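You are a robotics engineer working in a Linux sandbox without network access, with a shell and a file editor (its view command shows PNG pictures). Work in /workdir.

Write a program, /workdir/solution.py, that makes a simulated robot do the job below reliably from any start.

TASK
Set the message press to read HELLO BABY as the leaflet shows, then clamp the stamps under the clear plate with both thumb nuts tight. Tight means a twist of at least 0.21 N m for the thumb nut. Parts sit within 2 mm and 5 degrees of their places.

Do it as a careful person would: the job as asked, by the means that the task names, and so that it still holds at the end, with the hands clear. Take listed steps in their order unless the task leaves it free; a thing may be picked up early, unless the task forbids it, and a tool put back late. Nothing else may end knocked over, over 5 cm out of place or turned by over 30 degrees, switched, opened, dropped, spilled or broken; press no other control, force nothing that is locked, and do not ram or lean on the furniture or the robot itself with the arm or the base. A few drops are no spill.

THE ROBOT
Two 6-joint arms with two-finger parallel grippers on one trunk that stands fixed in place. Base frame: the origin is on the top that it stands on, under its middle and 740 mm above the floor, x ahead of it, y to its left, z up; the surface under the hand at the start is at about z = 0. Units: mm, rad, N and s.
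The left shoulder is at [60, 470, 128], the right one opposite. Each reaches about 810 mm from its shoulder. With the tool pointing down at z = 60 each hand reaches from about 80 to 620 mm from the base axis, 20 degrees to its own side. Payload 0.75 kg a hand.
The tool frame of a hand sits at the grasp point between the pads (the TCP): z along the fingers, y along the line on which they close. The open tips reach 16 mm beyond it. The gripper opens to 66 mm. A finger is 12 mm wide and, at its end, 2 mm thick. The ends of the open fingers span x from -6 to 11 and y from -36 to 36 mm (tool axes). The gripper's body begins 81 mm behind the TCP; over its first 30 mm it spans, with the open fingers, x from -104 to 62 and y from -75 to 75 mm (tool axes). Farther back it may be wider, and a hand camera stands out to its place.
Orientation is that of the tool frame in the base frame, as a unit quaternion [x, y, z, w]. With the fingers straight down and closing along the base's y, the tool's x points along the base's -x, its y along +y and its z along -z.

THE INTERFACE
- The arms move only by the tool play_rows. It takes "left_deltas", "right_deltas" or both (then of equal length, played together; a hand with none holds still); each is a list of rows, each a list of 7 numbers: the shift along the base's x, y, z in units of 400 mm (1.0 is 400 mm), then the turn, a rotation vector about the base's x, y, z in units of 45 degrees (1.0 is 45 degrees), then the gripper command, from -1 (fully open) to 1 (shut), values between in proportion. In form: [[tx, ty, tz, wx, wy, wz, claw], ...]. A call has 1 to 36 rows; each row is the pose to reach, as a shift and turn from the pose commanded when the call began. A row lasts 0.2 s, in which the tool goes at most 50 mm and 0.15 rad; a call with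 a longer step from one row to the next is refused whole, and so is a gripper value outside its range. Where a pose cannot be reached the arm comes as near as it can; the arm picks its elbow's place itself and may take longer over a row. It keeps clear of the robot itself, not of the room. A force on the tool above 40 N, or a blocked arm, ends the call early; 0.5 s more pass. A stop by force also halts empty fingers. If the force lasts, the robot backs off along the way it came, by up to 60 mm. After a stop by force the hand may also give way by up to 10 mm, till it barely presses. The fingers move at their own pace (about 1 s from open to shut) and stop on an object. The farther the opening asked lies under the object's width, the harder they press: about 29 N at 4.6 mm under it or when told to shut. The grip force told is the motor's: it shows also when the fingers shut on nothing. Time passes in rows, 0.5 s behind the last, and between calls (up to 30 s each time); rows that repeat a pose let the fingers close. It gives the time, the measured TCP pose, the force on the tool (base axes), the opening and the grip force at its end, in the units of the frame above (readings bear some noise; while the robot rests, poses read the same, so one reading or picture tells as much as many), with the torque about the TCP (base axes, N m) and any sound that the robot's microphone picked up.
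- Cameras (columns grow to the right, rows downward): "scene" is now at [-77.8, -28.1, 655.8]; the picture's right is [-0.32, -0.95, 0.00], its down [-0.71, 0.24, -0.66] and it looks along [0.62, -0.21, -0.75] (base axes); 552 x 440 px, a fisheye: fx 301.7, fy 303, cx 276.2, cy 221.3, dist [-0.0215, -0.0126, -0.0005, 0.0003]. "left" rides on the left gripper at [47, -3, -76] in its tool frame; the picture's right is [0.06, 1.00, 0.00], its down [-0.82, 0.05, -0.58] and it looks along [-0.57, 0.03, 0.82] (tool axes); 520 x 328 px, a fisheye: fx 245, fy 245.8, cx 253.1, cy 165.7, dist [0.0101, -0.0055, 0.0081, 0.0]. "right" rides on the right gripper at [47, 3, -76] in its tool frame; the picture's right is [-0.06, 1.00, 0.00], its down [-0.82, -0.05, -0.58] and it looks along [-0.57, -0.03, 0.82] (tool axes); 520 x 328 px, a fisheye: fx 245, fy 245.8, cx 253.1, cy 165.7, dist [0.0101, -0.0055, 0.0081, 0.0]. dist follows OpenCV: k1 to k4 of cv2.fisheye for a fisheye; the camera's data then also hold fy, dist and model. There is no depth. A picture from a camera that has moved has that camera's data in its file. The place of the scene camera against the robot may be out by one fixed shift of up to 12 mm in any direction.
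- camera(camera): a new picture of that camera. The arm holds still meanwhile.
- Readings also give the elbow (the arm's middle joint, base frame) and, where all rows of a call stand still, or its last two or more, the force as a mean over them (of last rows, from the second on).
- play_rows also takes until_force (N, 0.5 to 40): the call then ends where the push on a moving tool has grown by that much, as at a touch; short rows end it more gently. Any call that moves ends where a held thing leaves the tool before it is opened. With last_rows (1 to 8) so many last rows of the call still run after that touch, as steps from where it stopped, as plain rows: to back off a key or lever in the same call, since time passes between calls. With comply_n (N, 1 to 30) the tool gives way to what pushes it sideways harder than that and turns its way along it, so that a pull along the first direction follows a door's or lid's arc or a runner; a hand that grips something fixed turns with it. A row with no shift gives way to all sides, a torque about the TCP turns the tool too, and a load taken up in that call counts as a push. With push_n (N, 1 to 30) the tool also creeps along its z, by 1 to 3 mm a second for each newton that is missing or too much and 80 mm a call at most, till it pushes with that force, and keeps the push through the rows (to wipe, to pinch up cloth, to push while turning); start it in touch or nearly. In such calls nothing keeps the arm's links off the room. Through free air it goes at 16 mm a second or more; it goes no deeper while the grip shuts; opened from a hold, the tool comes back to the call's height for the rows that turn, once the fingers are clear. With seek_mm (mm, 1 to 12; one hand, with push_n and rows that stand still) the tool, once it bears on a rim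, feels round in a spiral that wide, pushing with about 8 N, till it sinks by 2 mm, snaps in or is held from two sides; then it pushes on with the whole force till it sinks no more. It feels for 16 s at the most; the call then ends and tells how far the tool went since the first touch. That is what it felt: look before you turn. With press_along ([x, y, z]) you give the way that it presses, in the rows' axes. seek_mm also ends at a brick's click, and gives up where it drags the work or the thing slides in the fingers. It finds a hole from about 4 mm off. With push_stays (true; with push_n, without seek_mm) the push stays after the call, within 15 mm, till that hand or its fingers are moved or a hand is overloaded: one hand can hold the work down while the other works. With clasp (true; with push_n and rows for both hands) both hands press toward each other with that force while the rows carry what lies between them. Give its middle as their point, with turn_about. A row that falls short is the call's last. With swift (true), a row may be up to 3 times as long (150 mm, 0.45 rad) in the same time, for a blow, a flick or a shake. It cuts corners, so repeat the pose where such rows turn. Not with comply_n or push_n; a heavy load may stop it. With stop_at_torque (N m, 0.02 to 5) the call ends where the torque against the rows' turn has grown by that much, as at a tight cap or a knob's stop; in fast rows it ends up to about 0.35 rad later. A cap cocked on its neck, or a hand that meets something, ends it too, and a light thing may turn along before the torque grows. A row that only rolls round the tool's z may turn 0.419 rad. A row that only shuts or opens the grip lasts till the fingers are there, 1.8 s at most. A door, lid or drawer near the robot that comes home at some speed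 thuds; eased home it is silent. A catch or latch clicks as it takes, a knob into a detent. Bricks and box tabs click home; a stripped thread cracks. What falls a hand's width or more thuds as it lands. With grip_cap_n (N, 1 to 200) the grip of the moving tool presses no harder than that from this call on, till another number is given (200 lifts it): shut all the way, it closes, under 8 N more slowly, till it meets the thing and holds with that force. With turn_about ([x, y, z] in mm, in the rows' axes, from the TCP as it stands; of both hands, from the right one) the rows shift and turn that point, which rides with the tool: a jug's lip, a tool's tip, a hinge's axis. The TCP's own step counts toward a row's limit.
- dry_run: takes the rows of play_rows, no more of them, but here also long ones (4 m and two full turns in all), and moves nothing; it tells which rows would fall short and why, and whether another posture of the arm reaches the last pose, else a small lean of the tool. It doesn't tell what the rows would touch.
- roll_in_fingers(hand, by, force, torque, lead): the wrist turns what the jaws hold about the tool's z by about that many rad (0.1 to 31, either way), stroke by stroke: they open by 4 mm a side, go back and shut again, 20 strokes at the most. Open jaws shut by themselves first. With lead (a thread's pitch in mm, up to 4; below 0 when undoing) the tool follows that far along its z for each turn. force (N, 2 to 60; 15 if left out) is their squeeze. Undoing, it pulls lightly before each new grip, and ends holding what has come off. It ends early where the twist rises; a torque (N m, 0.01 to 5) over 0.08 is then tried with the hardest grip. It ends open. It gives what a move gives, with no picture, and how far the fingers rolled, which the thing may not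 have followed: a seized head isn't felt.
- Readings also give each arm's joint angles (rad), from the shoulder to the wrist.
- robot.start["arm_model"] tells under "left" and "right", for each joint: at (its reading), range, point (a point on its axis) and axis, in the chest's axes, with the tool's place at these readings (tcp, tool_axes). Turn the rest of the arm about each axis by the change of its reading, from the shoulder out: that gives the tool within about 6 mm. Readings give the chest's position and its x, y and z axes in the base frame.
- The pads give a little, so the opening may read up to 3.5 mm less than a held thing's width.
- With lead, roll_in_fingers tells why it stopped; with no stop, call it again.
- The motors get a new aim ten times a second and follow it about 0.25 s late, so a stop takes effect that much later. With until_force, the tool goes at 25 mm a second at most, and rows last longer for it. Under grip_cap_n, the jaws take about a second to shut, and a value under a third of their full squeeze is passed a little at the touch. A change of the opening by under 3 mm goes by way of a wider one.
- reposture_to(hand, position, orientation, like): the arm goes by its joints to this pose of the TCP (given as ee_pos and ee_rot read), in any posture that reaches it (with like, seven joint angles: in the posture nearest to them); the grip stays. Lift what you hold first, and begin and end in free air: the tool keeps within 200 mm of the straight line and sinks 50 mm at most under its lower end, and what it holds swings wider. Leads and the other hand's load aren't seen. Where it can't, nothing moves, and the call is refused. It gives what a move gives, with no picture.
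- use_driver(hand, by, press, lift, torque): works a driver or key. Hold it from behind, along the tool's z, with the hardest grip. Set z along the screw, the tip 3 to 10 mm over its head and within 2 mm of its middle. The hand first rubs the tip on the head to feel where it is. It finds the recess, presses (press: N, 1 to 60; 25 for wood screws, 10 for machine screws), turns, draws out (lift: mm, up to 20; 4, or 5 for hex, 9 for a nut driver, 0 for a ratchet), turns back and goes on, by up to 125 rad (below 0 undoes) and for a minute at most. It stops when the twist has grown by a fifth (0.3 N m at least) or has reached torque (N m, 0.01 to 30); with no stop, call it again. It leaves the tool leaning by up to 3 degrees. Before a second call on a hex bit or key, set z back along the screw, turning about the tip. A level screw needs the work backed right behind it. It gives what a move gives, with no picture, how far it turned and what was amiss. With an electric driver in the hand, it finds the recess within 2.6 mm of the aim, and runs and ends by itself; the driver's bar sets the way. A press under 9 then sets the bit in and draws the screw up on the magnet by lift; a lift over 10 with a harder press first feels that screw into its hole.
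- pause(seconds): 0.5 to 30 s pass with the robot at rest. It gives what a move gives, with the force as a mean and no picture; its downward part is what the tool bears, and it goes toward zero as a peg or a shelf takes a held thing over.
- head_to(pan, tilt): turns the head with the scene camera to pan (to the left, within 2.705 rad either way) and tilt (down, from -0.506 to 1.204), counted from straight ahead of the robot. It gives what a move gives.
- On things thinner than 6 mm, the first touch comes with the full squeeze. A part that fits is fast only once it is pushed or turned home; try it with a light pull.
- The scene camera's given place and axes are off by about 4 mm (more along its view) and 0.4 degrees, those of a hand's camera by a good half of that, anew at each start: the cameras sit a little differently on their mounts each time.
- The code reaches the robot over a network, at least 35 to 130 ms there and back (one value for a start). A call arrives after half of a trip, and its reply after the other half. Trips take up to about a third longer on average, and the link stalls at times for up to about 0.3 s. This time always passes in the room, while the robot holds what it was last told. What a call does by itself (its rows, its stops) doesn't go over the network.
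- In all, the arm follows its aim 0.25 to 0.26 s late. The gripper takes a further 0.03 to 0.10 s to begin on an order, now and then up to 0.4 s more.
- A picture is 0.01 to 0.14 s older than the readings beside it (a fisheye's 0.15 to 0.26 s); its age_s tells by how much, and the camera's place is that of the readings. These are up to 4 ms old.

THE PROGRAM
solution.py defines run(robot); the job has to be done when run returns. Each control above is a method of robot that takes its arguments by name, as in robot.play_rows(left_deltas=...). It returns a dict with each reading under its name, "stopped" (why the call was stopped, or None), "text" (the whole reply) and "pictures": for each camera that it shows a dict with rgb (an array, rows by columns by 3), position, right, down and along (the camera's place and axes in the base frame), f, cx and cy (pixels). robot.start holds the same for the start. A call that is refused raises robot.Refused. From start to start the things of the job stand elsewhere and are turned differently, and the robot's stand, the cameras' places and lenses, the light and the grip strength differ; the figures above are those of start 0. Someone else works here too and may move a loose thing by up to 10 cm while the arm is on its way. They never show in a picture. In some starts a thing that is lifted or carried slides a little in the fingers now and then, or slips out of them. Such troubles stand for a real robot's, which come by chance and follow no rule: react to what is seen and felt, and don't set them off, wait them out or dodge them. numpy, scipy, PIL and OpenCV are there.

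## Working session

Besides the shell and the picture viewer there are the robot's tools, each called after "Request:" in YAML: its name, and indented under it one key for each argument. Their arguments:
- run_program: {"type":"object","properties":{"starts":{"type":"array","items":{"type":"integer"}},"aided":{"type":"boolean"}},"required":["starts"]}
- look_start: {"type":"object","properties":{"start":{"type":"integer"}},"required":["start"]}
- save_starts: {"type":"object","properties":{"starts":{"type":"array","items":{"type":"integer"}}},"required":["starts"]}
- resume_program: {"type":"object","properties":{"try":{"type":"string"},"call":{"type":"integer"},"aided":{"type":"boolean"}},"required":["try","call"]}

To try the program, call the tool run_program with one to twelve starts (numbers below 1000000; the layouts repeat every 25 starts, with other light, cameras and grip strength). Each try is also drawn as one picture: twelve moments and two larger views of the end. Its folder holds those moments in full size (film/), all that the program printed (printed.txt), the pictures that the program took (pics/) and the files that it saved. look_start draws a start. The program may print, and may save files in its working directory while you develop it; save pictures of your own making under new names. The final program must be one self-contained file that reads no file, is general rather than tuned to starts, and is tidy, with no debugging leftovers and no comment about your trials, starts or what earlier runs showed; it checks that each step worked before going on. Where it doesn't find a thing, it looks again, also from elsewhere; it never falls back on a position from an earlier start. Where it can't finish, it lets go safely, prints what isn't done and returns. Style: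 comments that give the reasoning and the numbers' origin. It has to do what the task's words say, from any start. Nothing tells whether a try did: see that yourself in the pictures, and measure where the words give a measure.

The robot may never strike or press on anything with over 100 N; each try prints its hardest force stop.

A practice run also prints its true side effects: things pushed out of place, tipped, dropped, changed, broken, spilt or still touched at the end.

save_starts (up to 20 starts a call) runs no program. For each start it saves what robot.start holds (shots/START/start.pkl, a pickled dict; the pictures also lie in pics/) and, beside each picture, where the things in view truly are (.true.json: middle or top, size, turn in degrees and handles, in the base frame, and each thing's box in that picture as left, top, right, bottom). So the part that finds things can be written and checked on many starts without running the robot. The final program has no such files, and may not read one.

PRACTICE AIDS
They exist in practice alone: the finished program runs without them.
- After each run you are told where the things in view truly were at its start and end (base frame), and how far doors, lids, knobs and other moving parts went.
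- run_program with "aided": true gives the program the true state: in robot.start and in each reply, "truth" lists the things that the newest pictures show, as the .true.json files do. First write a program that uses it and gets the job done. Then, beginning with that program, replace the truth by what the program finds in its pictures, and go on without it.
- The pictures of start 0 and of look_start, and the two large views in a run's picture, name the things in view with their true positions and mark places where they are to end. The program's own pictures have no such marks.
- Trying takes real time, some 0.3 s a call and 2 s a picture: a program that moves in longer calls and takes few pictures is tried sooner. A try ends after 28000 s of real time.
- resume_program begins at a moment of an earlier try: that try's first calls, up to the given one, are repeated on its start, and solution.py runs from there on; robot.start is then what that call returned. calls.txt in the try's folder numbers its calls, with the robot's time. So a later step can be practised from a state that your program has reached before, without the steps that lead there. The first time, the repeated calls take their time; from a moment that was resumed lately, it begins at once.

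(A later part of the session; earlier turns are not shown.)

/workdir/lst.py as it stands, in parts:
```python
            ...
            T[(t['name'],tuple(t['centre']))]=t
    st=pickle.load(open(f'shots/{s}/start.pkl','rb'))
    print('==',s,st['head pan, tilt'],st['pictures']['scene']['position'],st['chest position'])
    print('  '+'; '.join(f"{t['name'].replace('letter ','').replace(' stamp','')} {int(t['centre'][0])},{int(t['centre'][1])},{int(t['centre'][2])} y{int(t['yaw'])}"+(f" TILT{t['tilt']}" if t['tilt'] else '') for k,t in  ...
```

Request:
run_program:
  starts: [0]
  aided: true

```text
start 0: the program ran to its end; ended at 37 s after 33 calls; force stops 0; side effects: none; picture: runs/004_start0/film.png
truly, at the start (base frame, mm): letter b stamp middle [380.0, 38.0, 11.0], turned -23.0 degrees; letter o stamp middle [370.0, -45.0, 12.0], turned -19.0 degrees; letter y stamp middle [420.0, -79.0, 11.0], turned 75.0 degrees; letter l stamp middle [80.0, 79.0, 11.0], turned -13.0 degrees; letter a stamp middle [478.0, 152.0, 11.0], turned 36.0 degrees; letter e stamp middle [463.0, -173.0, 11.0], turned 138.0 degrees; letter l stamp middle [386.0, -210.0, 11.0], turned 56.0 degrees; letter h stamp middle [203.0, -487.0, 11.0], turned -114.0 degrees; letter b stamp middle [179.0, -151.0, 11.0], turned 93.0 degrees; clamp plate middle [250.0, 292.0, 18.0], turned -10.0 degrees; thumb nut middle [427.0, -324.0, 8.0], turned -52.0 degrees; thumb nut middle [470.0, -422.0, 8.0], turned 123.0 degrees; press frame middle [295.0, -130.0, 28.0], turned -90.0 degrees; letter f stamp middle [258.0, 57.0, 15.0], turned -90.0 degrees; letter r stamp middle [312.0, -317.0, 15.0], turned -90.0 degrees; letter v stamp middle [258.0, -365.0, 15.0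], turned -90.0 degrees
truly, at the end (base frame, mm): letter b stamp middle [380.0, 38.0, 11.0], turned -23.0 degrees; letter o stamp middle [370.0, -45.0, 12.0], turned -19.0 degrees; letter y stamp middle [420.0, -79.0, 11.0], turned 75.0 degrees; letter l stamp middle [80.0, 79.0, 11.0], turned -13.0 degrees; letter a stamp middle [478.0, 152.0, 11.0], turned 36.0 degrees; letter e stamp middle [463.0, -173.0, 11.0], turned 138.0 degrees; letter l stamp middle [386.0, -210.0, 11.0], turned 56.0 degrees; letter h stamp middle [203.0, -487.0, 11.0], turned -114.0 degrees; letter b stamp middle [179.0, -151.0, 11.0], turned 93.0 degrees; clamp plate middle [250.0, 292.0, 18.0], turned -10.0 degrees; thumb nut middle [427.0, -324.0, 8.0], turned -52.0 degrees; thumb nut middle [470.0, -422.0, 8.0], turned 123.0 degrees; letter r stamp middle [312.0, -317.0, 15.0], turned -90.0 degrees; letter v stamp middle [258.0, -365.0, 15.0], turned -90.0 degrees; press frame middle [295.0, -130.0, 28.0], turned -90.0 degrees; leaflet middle [640.0, -170.0, 133.0], turned -85.0 degrees
w: [44.2, 476.0, 433.3]
right_ee_pos: [299.7, -398.4, 284.9]
right_ee_rot: [0.001, 1.0, 0.005, -0.002]
right_ft_force: [3.8, 2.1, 3.1]
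right_moment: [-0.05, -0.12, -0.08]
right_grip_width: 66.1
right_finger_force: 0.0
right_joint angles: [0.281, -0.342, 0.0, 1.733, 0.012, 1.754, 0.284]
right_elbow: [17.4, -480.8, 428.8]
chest position: [-0.1, -0.1, 128.1]
chest axes: [[1.0, 0.0, 0.0], [0.0, 1.0, 0.0], [0.0, 0.0, 1.0]]
head pan, tilt: [-0.202, 0.852]
pic scene 1.4 ['scene']
taken
right cmd [ 440 -170  230] got [438.0, -175.0, 228.0] rot err [-0.52  0.59  0.65] F [-4.3, -6.4, -1.0] None [] 1.3
pic right 1.3 ['right']
right cmd [ 520 -100  220] got [516.5, -98.1, 214.8] rot err [-0.12  0.44  1.19] F [-6.8, -8.0, -3.7] None [] 1.0
pic right 1.3 ['right']
right cmd [ 520 -170  220] got [523.1, -168.5, 210.6] rot err [-0.41  0.95  0.7 ] F [6.7, 8.0, 1.0] None [] 0.9
pic right 1.7 ['right']
right cmd [ 520 -240  220] got [519.9, -240.3, 213.2] rot err [-0.22  0.69  0.53] F [7.3, 6.8, 0.5] None [] 0.8
pic right 1.2 ['right']
right cmd [ 510 -240  150] got [508.5, -244.6, 156.4] rot err [ 0.29 -0.18  0.49] F [0.6, 0.3, 3.7] None [] 0.9
pic right 1.2 ['right']
right cmd [ 510 -170  150] got [506.2, -172.3, 151.0] rot err [-0.39  0.33  0.95] F [-5.9, -6.7, 0.1] None [] 0.9
pic right 1.3 ['right']
right cmd [ 510 -100  150] got [507.1, -102.7, 147.5] rot err [-0.76  0.23  0.93] F [-5.7, -7.0, -1.2] None [] 1.0
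pic right 1.7 ['right']
right cmd [ 400 -130  200] got [394.4, -129.7, 191.7] rot err [-0.8   0.69  0.34] F [-3.3, -2.3, -4.5] None [] 1.3
right cmd [ 300 -130  140] got [301.4, -131.2, 143.9] rot err [ 0.26 -0.68 -0.78] F [1.8, 0.4, 3.0] None [] 1.1
pic right 1.4 ['right']
right cmd [ 300 -130   90] got [300.5, -132.8, 85.9] rot err [-0.11  0.46  0.11] F [5.3, 6.6, -0.1] None [] 1.0
pic right 1.6 ['right']
right cmd [ 300 -190   85] got [296.1, -191.8, 85.4] rot err [0.   0.23 0.  ] F [4.4, 6.0, -0.6] None [] 0.8
pic right 1.2 ['right']
right cmd [300 -70  85] got [296.8, -75.3, 83.5] rot err [ 0.11 -0.11  0.11] F [-4.5, -8.1, -1.0] None [] 1.2
pic right 1.5 ['right']
right cmd [ 386 -210   55] got [382.7, -211.1, 50.6] rot err [ 0.    0.46 -0.11] F [6.9, 5.8, -1.2] None [] 1.4
pic right 1.9 ['right']
right cmd [420 -79  55] got [416.5, -83.9, 53.2] rot err [0.23 0.23 0.34] F [-8.5, -8.4, -0.6] None [] 1.1
pic right 1.4 ['right']
right cmd [ 427 -324   55] got [425.0, -325.3, 53.4] rot err [0.46 0.69 0.  ] F [6.4, 3.7, -2.3] None [] 1.8
pic right 1.4 ['right']
```

```bash
cd /workdir; ls -R runs/004_start0 | head -80; head -12 runs/004_start0/printed.txt; head -c 1500 runs/004_start0/calls.txt
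```

```text
runs/004_start0:
calls.txt
film
film.png
log.pkl
pics
printed.txt
solution.py

runs/004_start0/film:
00_0s.png
01_5s.png
02_5s.png
03_6s.png
04_13s.png
05_13s.png
06_19s.png
07_19s.png
08_26s.png
09_32s.png
10_32s.png
11_37s.png

runs/004_start0/pics:
000_left.json
000_left.png
000_right.json
000_right.png
000_scene.json
000_scene.png
005_scene.json
005_scene.png
007_right.json
007_right.png
009_right.json
009_right.png
012_right.json
012_right.png
014_right.json
014_right.png
016_right.json
016_right.png
018_right.json
018_right.png
021_right.json
021_right.png
024_right.json
024_right.png
027_right.json
027_right.png
029_right.json
029_right.png
031_right.json
031_right.png
034_right.json
034_right.png
036_right.json
036_right.png
038_right.json
038_right.png
/workdir/runs/004_start0 3.13.15 (main, Aug  5 2026, 12:25:43) [GCC 15.3.0] ['.link', 'solution.py', 'printed.txt', 'pics'] True 2
['Refused', '_answer', '_n', 'start']
left cmd [300 330 280] got [300.8, 327.8, 284.7] rot err [-0.57  0.    0.  ] F [4.1, -3.5, 2.9] None [] 1.3
t: 2.4
left_ee_pos: [300.8, 327.8, 284.7]
left_ee_rot: [0.0, 1.0, -0.005, 0.0]
left_ft_force: [4.1, -3.5, 2.9]
left_mean force: [3.95, -3.24, 3.16]
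left_moment: [0.03, -0.13, 0.08]
left_grip_width: 66.1
left_finger_force: 0.0
left_joint angles: [0.527, -0.251, 0.0, 1.651, 0.009, 1.738, 0.527]
1 2.4 s play_rows
2 5.1 s play_rows
3 6.3 s head_to
4 6.4 s camera
5 9.0 s play_rows
6 9.2 s camera
7 11.0 s play_rows
8 11.1 s camera
9 12.6 s play_rows
10 12.7 s camera
11 14.2 s play_rows
12 14.3 s camera
13 15.9 s play_rows
14 16.1 s camera
15 17.5 s play_rows
16 17.6 s camera
17 19.1 s play_rows
18 19.2 s camera
19 21.6 s play_rows
20 23.7 s play_rows
21 23.9 s camera
22 25.9 s play_rows
23 26.0 s camera
24 27.5 s play_rows
25 27.6 s camera
26 29.4 s play_rows
27 29.6 s camera
28 31.6 s play_rows
29 31.8 s camera
30 33.6 s play_rows
31 33.7 s camera
32 36.4 s play_rows
33 36.5 s camera
```

View /workdir/runs/004_start0/film.png

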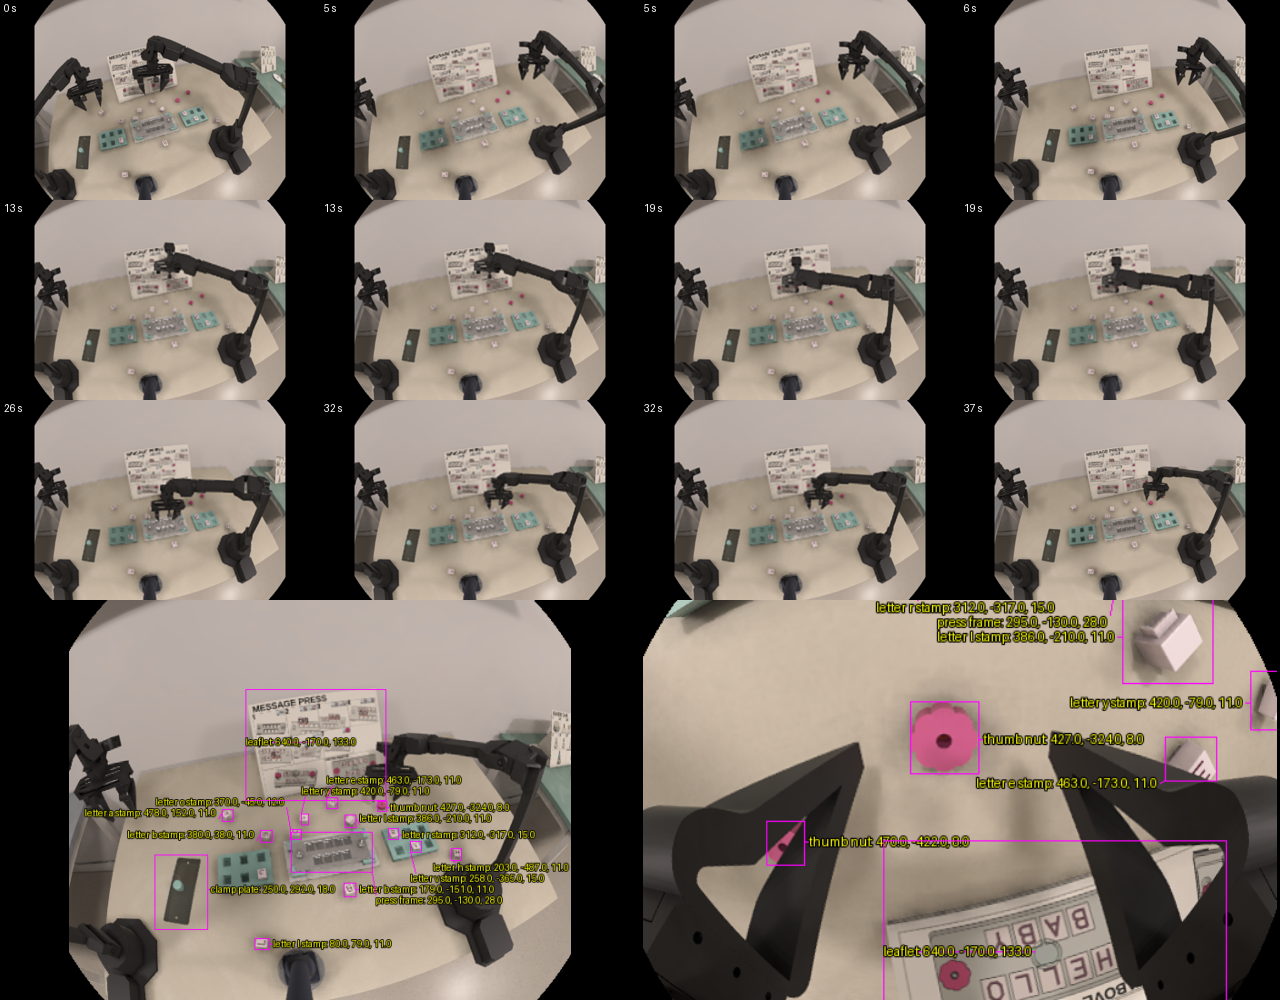

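```bash
cd /workdir; cat > mont.py <<'E'
import sys,cv2,numpy as np
def mont(files,out,scale=1.0,cols=2,rot=False):
    ims=[]
    for f in files:
        im=cv2.imread(f) if isinstance(f,str) else f
        if rot: im=im[::-1,::-1]
        im=cv2.resize(im,None,fx=scale,fy=scale,interpolation=cv2.INTER_CUBIC)
        if isinstance(f,str): cv2.putText(im,f.split('/')[-1][:-4],(3,14),0,0.5,(0,255,255),1)
        ims.append(im)
    H=max(i.shape[0] for i in ims);W=max(i.shape[1] for i in ims)
    rows=(len(ims)+cols-1)//cols
    M=np.zeros((rows*H,cols*W,3),np.uint8)
    for k,i in enumerate(ims): M[k//cols*H:k//cols*H+i.shape[0],k%cols*W:k%cols*W+i.shape[1]]=i
    cv2.imwrite(out,M)
if __name__=='__main__':
    mont(sys.argv[5:],sys.argv[1],float(sys.argv[2]),int(sys.argv[3]),sys.argv[4]=='r')
E
P=runs/004_start0/pics; python3 mont.py v/a.png 1.6 2 r $P/007_right.png $P/009_right.png $P/012_right.png $P/014_right.png $P/016_right.png $P/021_right.png;  python3 mont.py v/b.png 1.6 2 r $P/024_right.png $P/027_right.png $P/029_right.png $P/031_right.png $P/034_right.png $P/036_right.png
```

```text
(no output)
```

View /workdir/v/a.png

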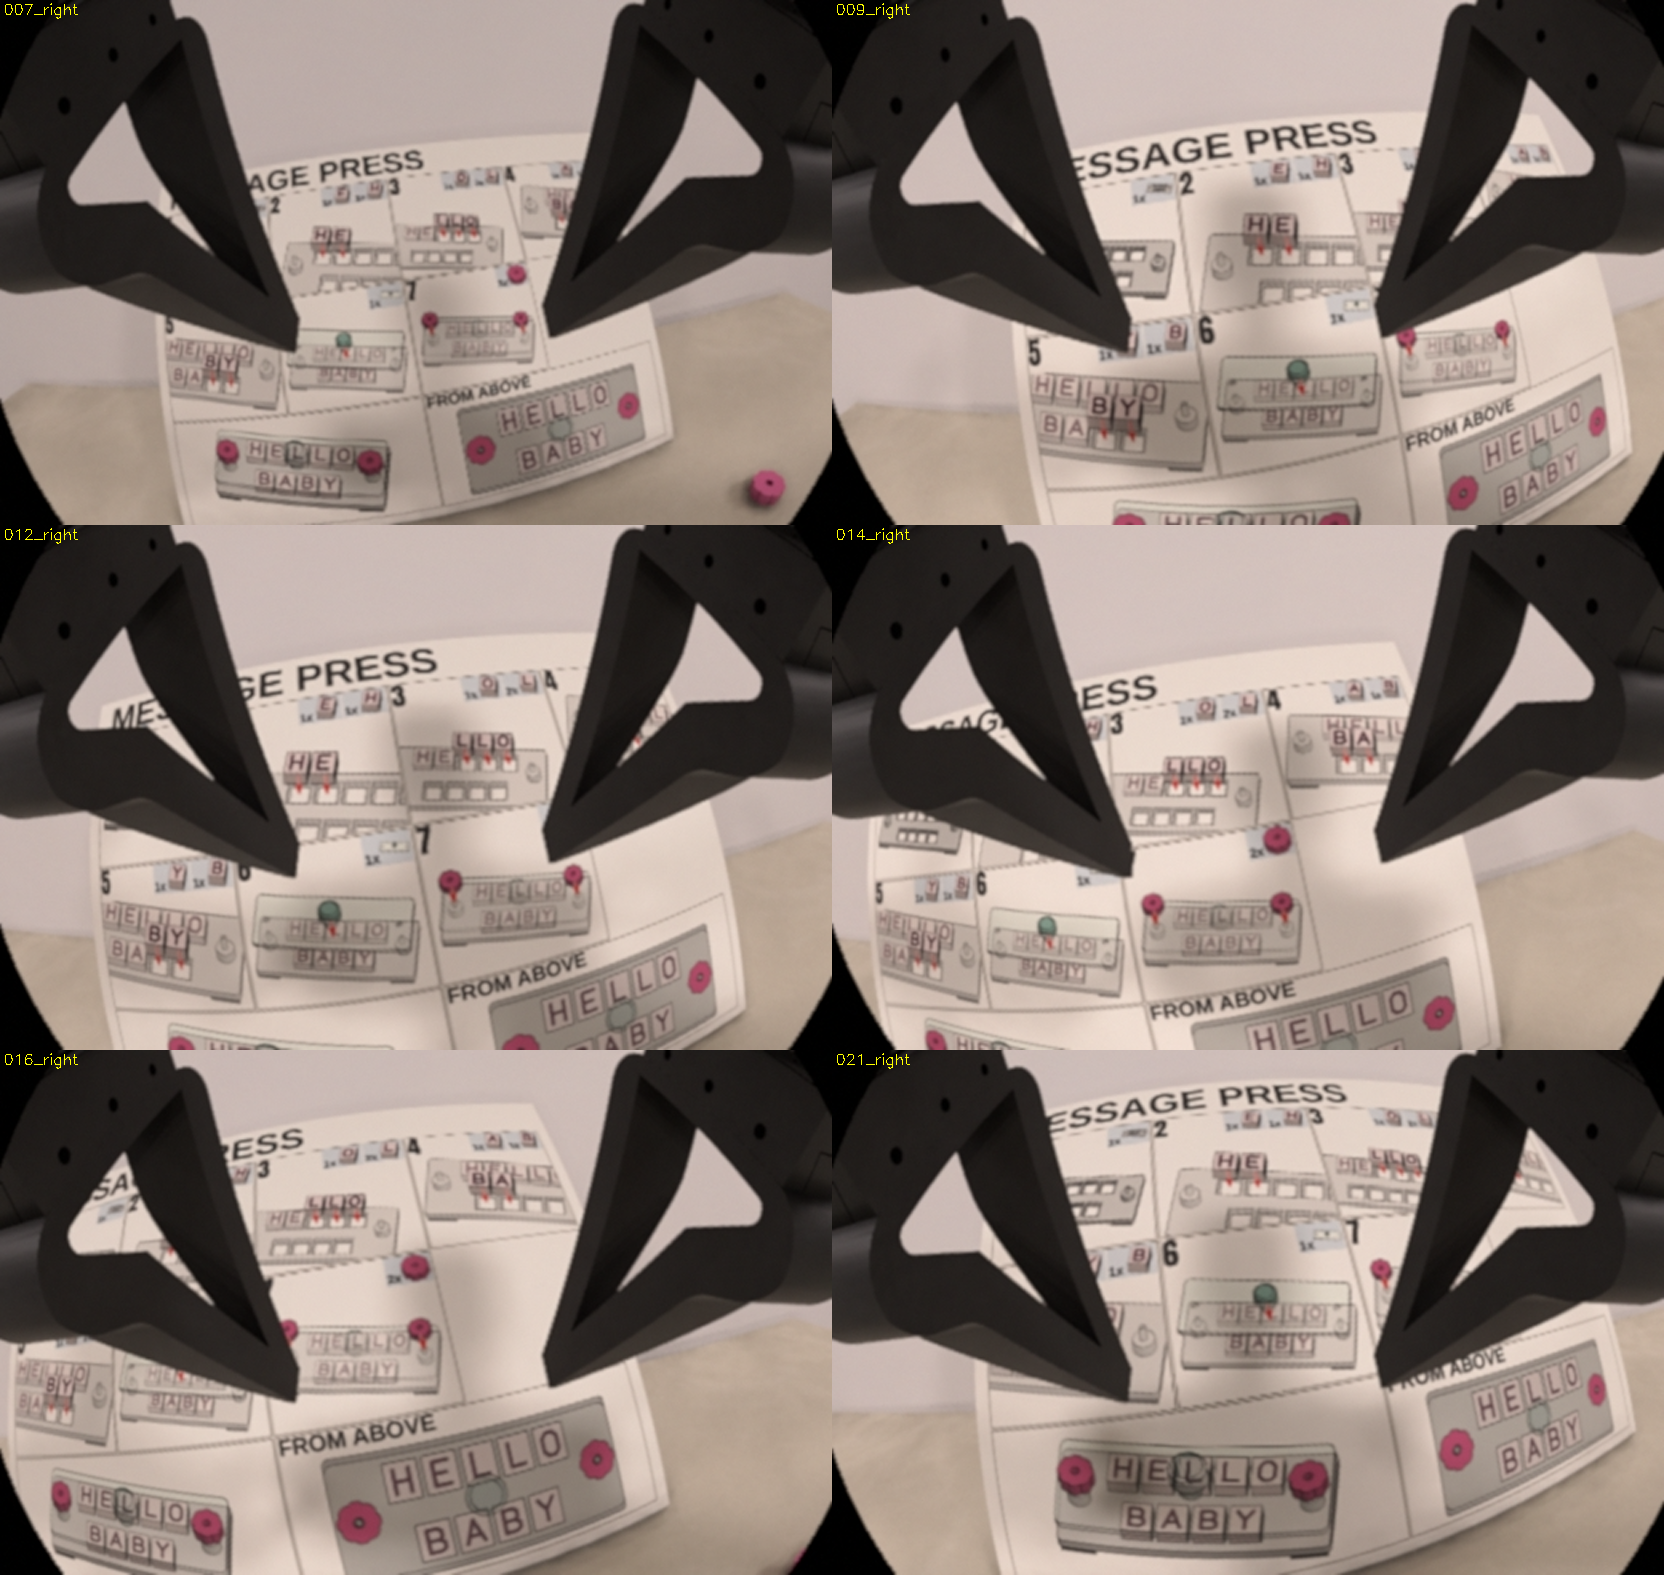

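View /workdir/v/b.png

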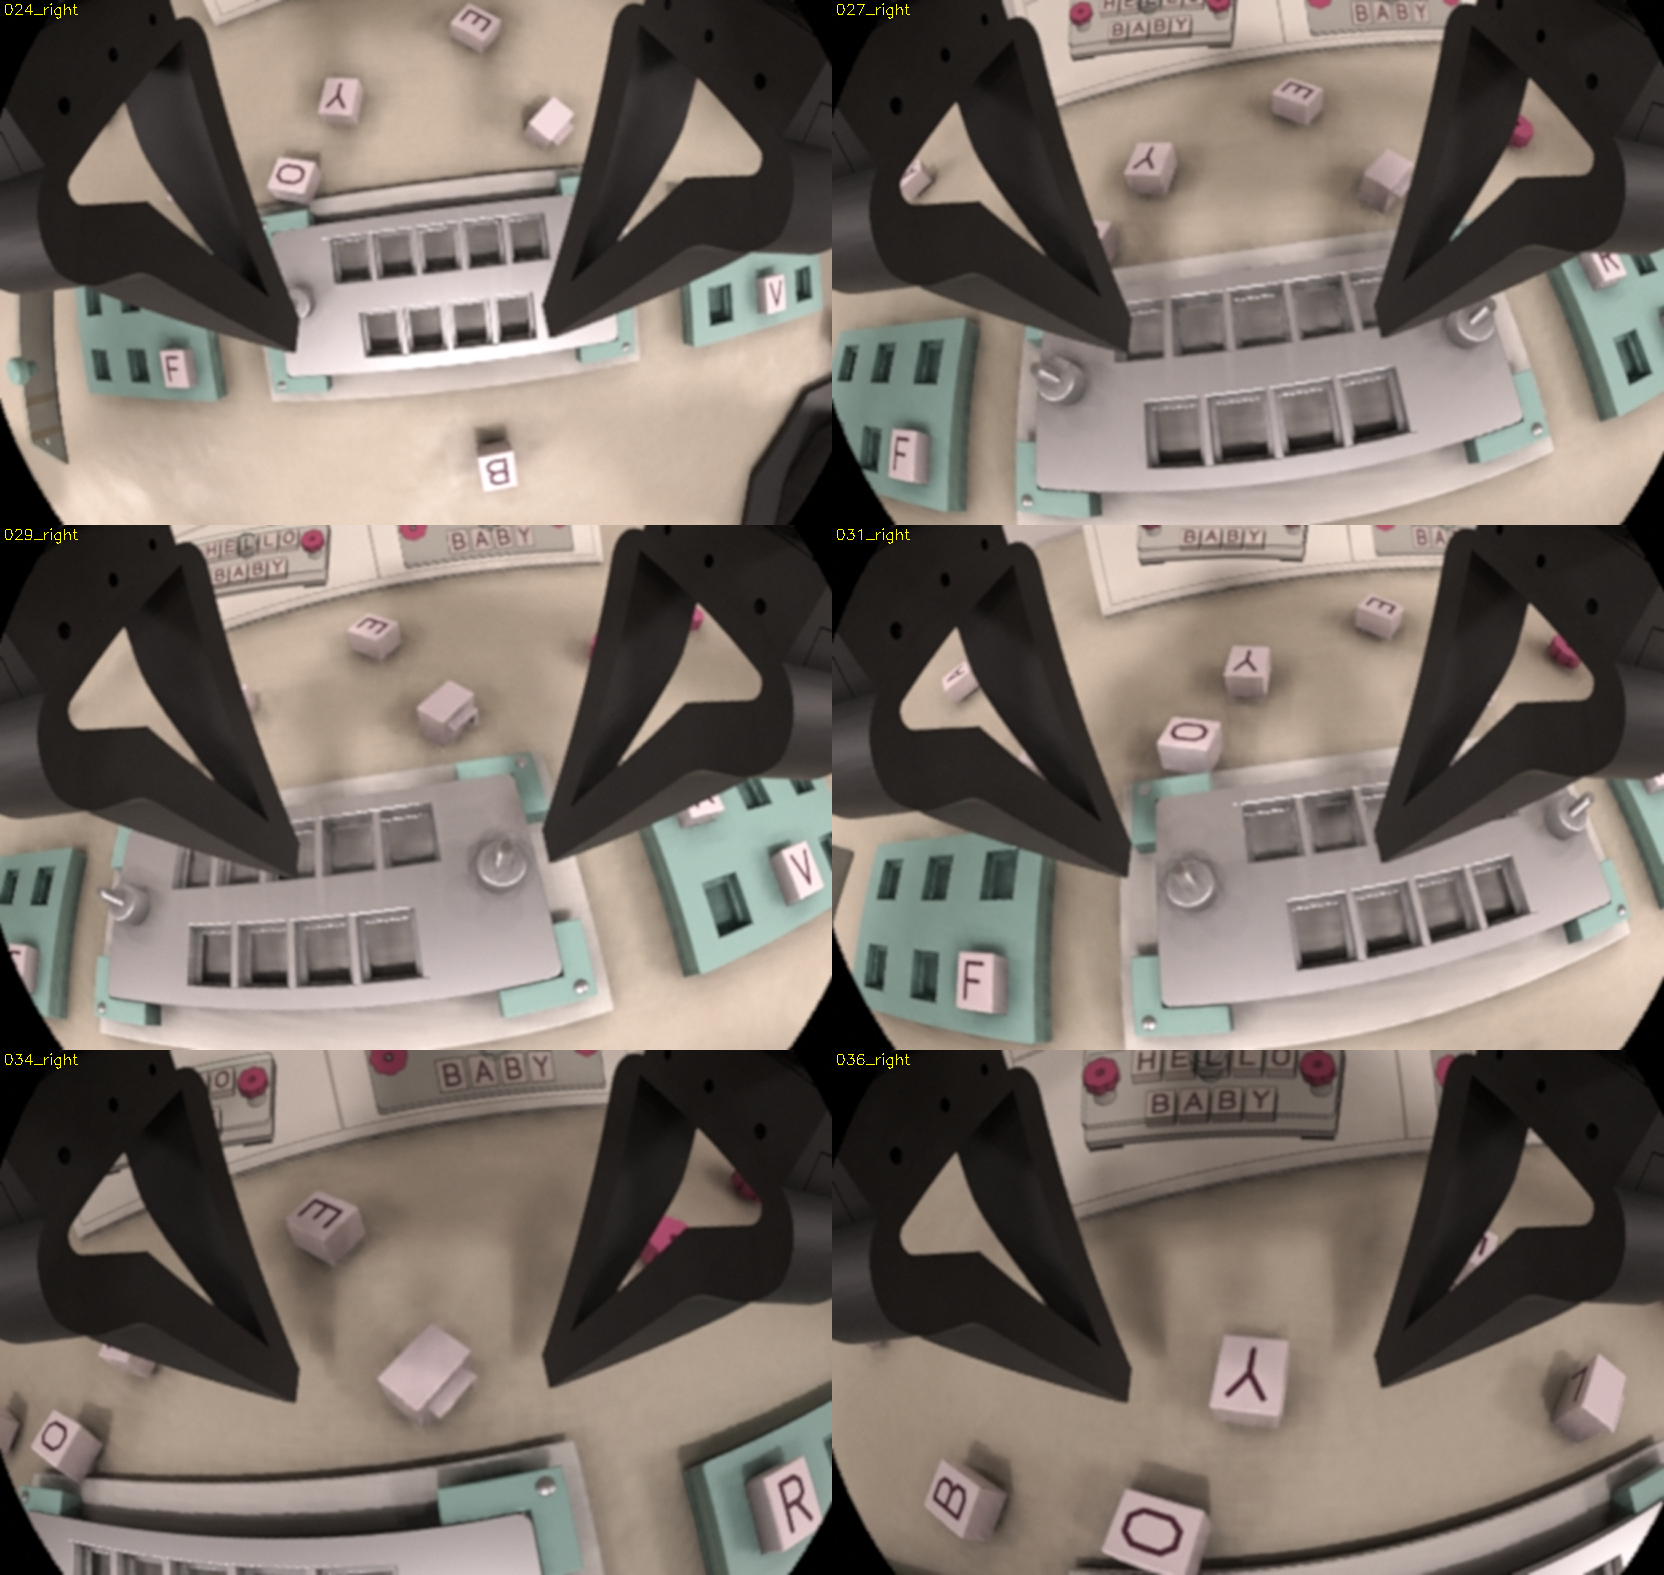

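```bash
cd /workdir; python3 - <<'E'
import pickle,cv2,numpy as np
from mont import mont
ims=[];sc=[]
for s in range(0,20):
    st=pickle.load(open(f'shots/{s}/start.pkl','rb'))
    im=np.ascontiguousarray(st['pictures']['right']['rgb'][:170,:,::-1])
    cv2.putText(im,str(s),(3,160),0,0.6,(0,255,255),2); ims.append(im)
    im=np.ascontiguousarray(st['pictures']['scene']['rgb'][...,::-1])
    cv2.putText(im,str(s),(3,20),0,0.6,(0,255,255),2); sc.append(im)
mont(ims[:18],'v/a.png',1,3)
mont(sc[2:11],'v/b.png',1,3)
L=pickle.load(open('runs/004_start0/log.pkl','rb'))
print({k:v for k,v in L[3].items() if k!='pictures'}, {k:v for k,v in L[3]['pictures']['right'].items() if k!='rgb'})
for s in range(0,12):
    st=pickle.load(open(f'shots/{s}/start.pkl','rb'))
    from scipy.spatial.transform import Rotation as Rot
    for h in ('left','right'):
        p=st['pictures'][h];R=Rot.from_quat(st[h+'_ee_rot']).as_matrix()
        print(s,h,(R.T@(p['position']-st[h+'_ee_pos'])).round(1),(R.T@p['right']).round(3),(R.T@p['along']).round(3),p['f'],p['fy'],p['cx'],p['cy'],p['dist'],p['rgb'].shape)
E
```

```text
{'stopped': None, 'text': 'taken', 'taken': '', 'truth': [{'name': 'letter b stamp', 'centre': [380.0, 38.0, 11.0], 'size': [22.0, 26.0, 22.0], 'yaw': -23.0, 'tilt': 0, 'foot_top_z': [0.0, 22.0]}, {'name': 'letter o stamp', 'centre': [370.0, -45.0, 12.0], 'size': [22.0, 26.0, 22.0], 'yaw': -19.0, 'tilt': 13, 'foot_top_z': [-1.0, 26.0]}, {'name': 'letter y stamp', 'centre': [420.0, -79.0, 11.0], 'size': [22.0, 26.0, 22.0], 'yaw': 75.0, 'tilt': 0, 'foot_top_z': [0.0, 22.0]}, {'name': 'letter l stamp', 'centre': [80.0, 79.0, 11.0], 'size': [22.0, 26.0, 22.0], 'yaw': -13.0, 'tilt': 0, 'foot_top_z': [0.0, 22.0]}, {'name': 'letter a stamp', 'centre': [478.0, 152.0, 11.0], 'size': [22.0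, 26.0, 22.0], 'yaw': 36.0, 'tilt': 0, 'foot_top_z': [0.0, 22.0]}, {'name': 'letter e stamp', 'centre': [463.0, -173.0, 11.0], 'size': [22.0, 26.0, 22.0], 'yaw': 138.0, 'tilt': 0, 'foot_top_z': [0.0, 22.0]}, {'name': 'letter l stamp', 'centre': [386.0, -210.0, 11.0], 'size': [22.0, 26.0, 22.0], 'yaw': 56.0, 'tilt': 90, 'foot_top_z': [0.0, 22.0]}, {'name': 'letter h stamp', 'centre': [203.0, -487.0, 11.0], 'size': [22.0, 26.0, 22.0], 'yaw': -114.0, 'tilt': 0, 'foot_top_z': [0.0, 22.0]}, {'name': 'letter b stamp', 'centre': [179.0, -151.0, 11.0], 'size': [22.0, 26.0, 22.0], 'yaw': 93.0, 'tilt': 0, 'foot_top_z': [0.0, 22.0]}, {'name': 'clamp plate', 'centre': [250.0, 292.0, 18.0], 'size': [198.0, 78.0, 35.0], 'yaw': -10.0, 'tilt': 0, 'foot_top_z': [0.0, 35.0]}, {'name': 'thumb nut', 'centre': [427.0, -324.0, 8.0], 'size': [28.0, 28.0, 15.0], 'yaw': -52.0, 'tilt': 0, 'foot_top_z': [0.0, 15.0]}, {'name': 'thumb nut', 'centre': [470.0, -422.0, 8.0], 'size': [28.0, 28.0, 15.0], 'yaw': 123.0, 'tilt': 0, 'foot_top_z': [0.0, 15.0]}, {'name': 'leaflet', 'centre': [640.0, -170.0, 133.0], 'size': [420.0, 193.0, 265.0], 'yaw': -85.0, 'tilt': 0, 'foot_top_z': [0.0, 265.0]}, {'name': 'press frame', 'centre': [295.0, -130.0, 28.0], 'size': [200.0, 88.0, 41.0], 'yaw': -90.0, 'tilt': 0, 'foot_top_z': [8.0, 49.0]}, {'name': 'letter r stamp', 'centre': [312.0, -317.0, 15.0], 'size': [22.0, 26.0, 22.0], 'yaw': -90.0, 'tilt': 0, 'foot_top_z': [4.0, 26.0]}, {'name': 'letter v stamp', 'centre': [258.0, -365.0, 15.0], 'size': [22.0, 26.0, 22.0], 'yaw': -90.0, 'tilt': 0, 'foot_top_z': [4.0, 26.0]}]} {'position': array([ 435.9, -166.1,  231.7]), 'right': array([0.0309, 0.999 , 0.034 ]), 'down': array([ 0.1867, -0.0392,  0.9817]), 'along': array([ 0.9819, -0.024 , -0.1877]), 'f': 245.0, 'cx': 253.1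, 'cy': 165.7, 'fy': 245.8, 'dist': array([ 0.0101, -0.0055,  0.0081,  0.    ]), 'model': 'fisheye', 'age_s': 0.219}
0 left [ 46.4  -3.6 -76. ] [0.058 0.998 0.002] [-0.575  0.032  0.818] 245.0 245.8 253.1 165.7 [ 0.0101 -0.0055  0.0081  0.    ] (328, 520, 3)
0 right [ 47.5   3.4 -75.4] [-0.06   0.998 -0.001] [-0.574 -0.034  0.818] 245.0 245.8 253.1 165.7 [ 0.0101 -0.0055  0.0081  0.    ] (328, 520, 3)
1 left [ 47.6  -3.9 -76. ] [0.061 0.998 0.   ] [-0.575  0.035  0.818] 245.0 245.8 253.1 165.7 [ 0.0101 -0.0055  0.0081  0.    ] (328, 520, 3)
1 right [ 46.7   3.6 -74.9] [-0.058  0.998 -0.001] [-0.575 -0.033  0.818] 245.0 245.8 253.1 165.7 [ 0.0101 -0.0055  0.0081  0.    ] (328, 520, 3)
2 left [ 46.8  -1.7 -76. ] [0.058 0.998 0.001] [-0.574  0.033  0.818] 245.0 245.8 253.1 165.7 [ 0.0101 -0.0055  0.0081  0.    ] (328, 520, 3)
2 right [ 47.1   1.9 -75. ] [-0.061  0.998  0.   ] [-0.575 -0.035  0.818] 245.0 245.8 253.1 165.7 [ 0.0101 -0.0055  0.0081  0.    ] (328, 520, 3)
3 left [ 47.5  -2.1 -75.8] [ 0.061  0.998 -0.001] [-0.573  0.036  0.819] 245.0 245.8 253.1 165.7 [ 0.0101 -0.0055  0.0081  0.    ] (328, 520, 3)
3 right [ 46.4   2.4 -75.2] [-0.06   0.998 -0.001] [-0.573 -0.034  0.819] 245.0 245.8 253.1 165.7 [ 0.0101 -0.0055  0.0081  0.    ] (328, 520, 3)
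4 left [ 48.1  -3.3 -75.9] [ 0.06   0.998 -0.   ] [-0.575  0.034  0.818] 245.0 245.8 253.1 165.7 [ 0.0101 -0.0055  0.0081  0.    ] (328, 520, 3)
4 right [ 46.3   3.4 -74.9] [-0.061  0.998 -0.001] [-0.575 -0.034  0.818] 245.0 245.8 253.1 165.7 [ 0.0101 -0.0055  0.0081  0.    ] (328, 520, 3)
5 left [ 46.8  -1.5 -75.8] [ 0.059  0.998 -0.001] [-0.574  0.035  0.818] 245.0 245.8 253.1 165.7 [ 0.0101 -0.0055  0.0081  0.    ] (328, 520, 3)
5 right [ 47.2   1.8 -74.8] [-0.06   0.998 -0.001] [-0.574 -0.033  0.818] 245.0 245.8 253.1 165.7 [ 0.0101 -0.0055  0.0081  0.    ] (328, 520, 3)
6 left [ 46.1  -2.2 -75.6] [ 0.061  0.998 -0.   ] [-0.574  0.035  0.818] 245.0 245.8 253.1 165.7 [ 0.0101 -0.0055  0.0081  0.    ] (328, 520, 3)
6 right [ 47.2   2.2 -75.1] [-0.06   0.998 -0.   ] [-0.574 -0.035  0.818] 245.0 245.8 253.1 165.7 [ 0.0101 -0.0055  0.0081  0.    ] (328, 520, 3)
7 left [ 47.2  -1.4 -75.9] [0.059 0.998 0.001] [-0.575  0.034  0.817] 245.0 245.8 253.1 165.7 [ 0.0101 -0.0055  0.0081  0.    ] (328, 520, 3)
7 right [ 46.6   1.6 -74.8] [-0.06   0.998 -0.   ] [-0.575 -0.034  0.817] 245.0 245.8 253.1 165.7 [ 0.0101 -0.0055  0.0081  0.    ] (328, 520, 3)
8 left [ 45.7  -2.5 -75.9] [0.061 0.998 0.   ] [-0.574  0.035  0.818] 245.0 245.8 253.1 165.7 [ 0.0101 -0.0055  0.0081  0.    ] (328, 520, 3)
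8 right [ 48.    2.5 -74.9] [-0.059  0.998 -0.001] [-0.574 -0.033  0.818] 245.0 245.8 253.1 165.7 [ 0.0101 -0.0055  0.0081  0.    ] (328, 520, 3)
9 left [ 46.6  -3.6 -75.8] [ 0.061  0.998 -0.001] [-0.574  0.036  0.818] 245.0 245.8 253.1 165.7 [ 0.0101 -0.0055  0.0081  0.    ] (328, 520, 3)
9 right [ 47.2   3.3 -75.2] [-0.057  0.998 -0.002] [-0.574 -0.032  0.818] 245.0 245.8 253.1 165.7 [ 0.0101 -0.0055  0.0081  0.    ] (328, 520, 3)
10 left [ 46.   -2.3 -76.1] [0.06  0.998 0.001] [-0.574  0.034  0.818] 245.0 245.8 253.1 165.7 [ 0.0101 -0.0055  0.0081  0.    ] (328, 520, 3)
10 right [ 47.7   2.4 -74.7] [-0.059  0.998  0.   ] [-0.575 -0.034  0.818] 245.0 245.8 253.1 165.7 [ 0.0101 -0.0055  0.0081  0.    ] (328, 520, 3)
11 left [ 45.9  -2.3 -75.7] [ 0.06   0.998 -0.   ] [-0.574  0.034  0.818] 245.0 245.8 253.1 165.7 [ 0.0101 -0.0055  0.0081  0.    ] (328, 520, 3)
11 right [ 47.7   2.3 -75. ] [-0.061  0.998 -0.001] [-0.574 -0.034  0.818] 245.0 245.8 253.1 165.7 [ 0.0101 -0.0055  0.0081  0.    ] (328, 520, 3)
```

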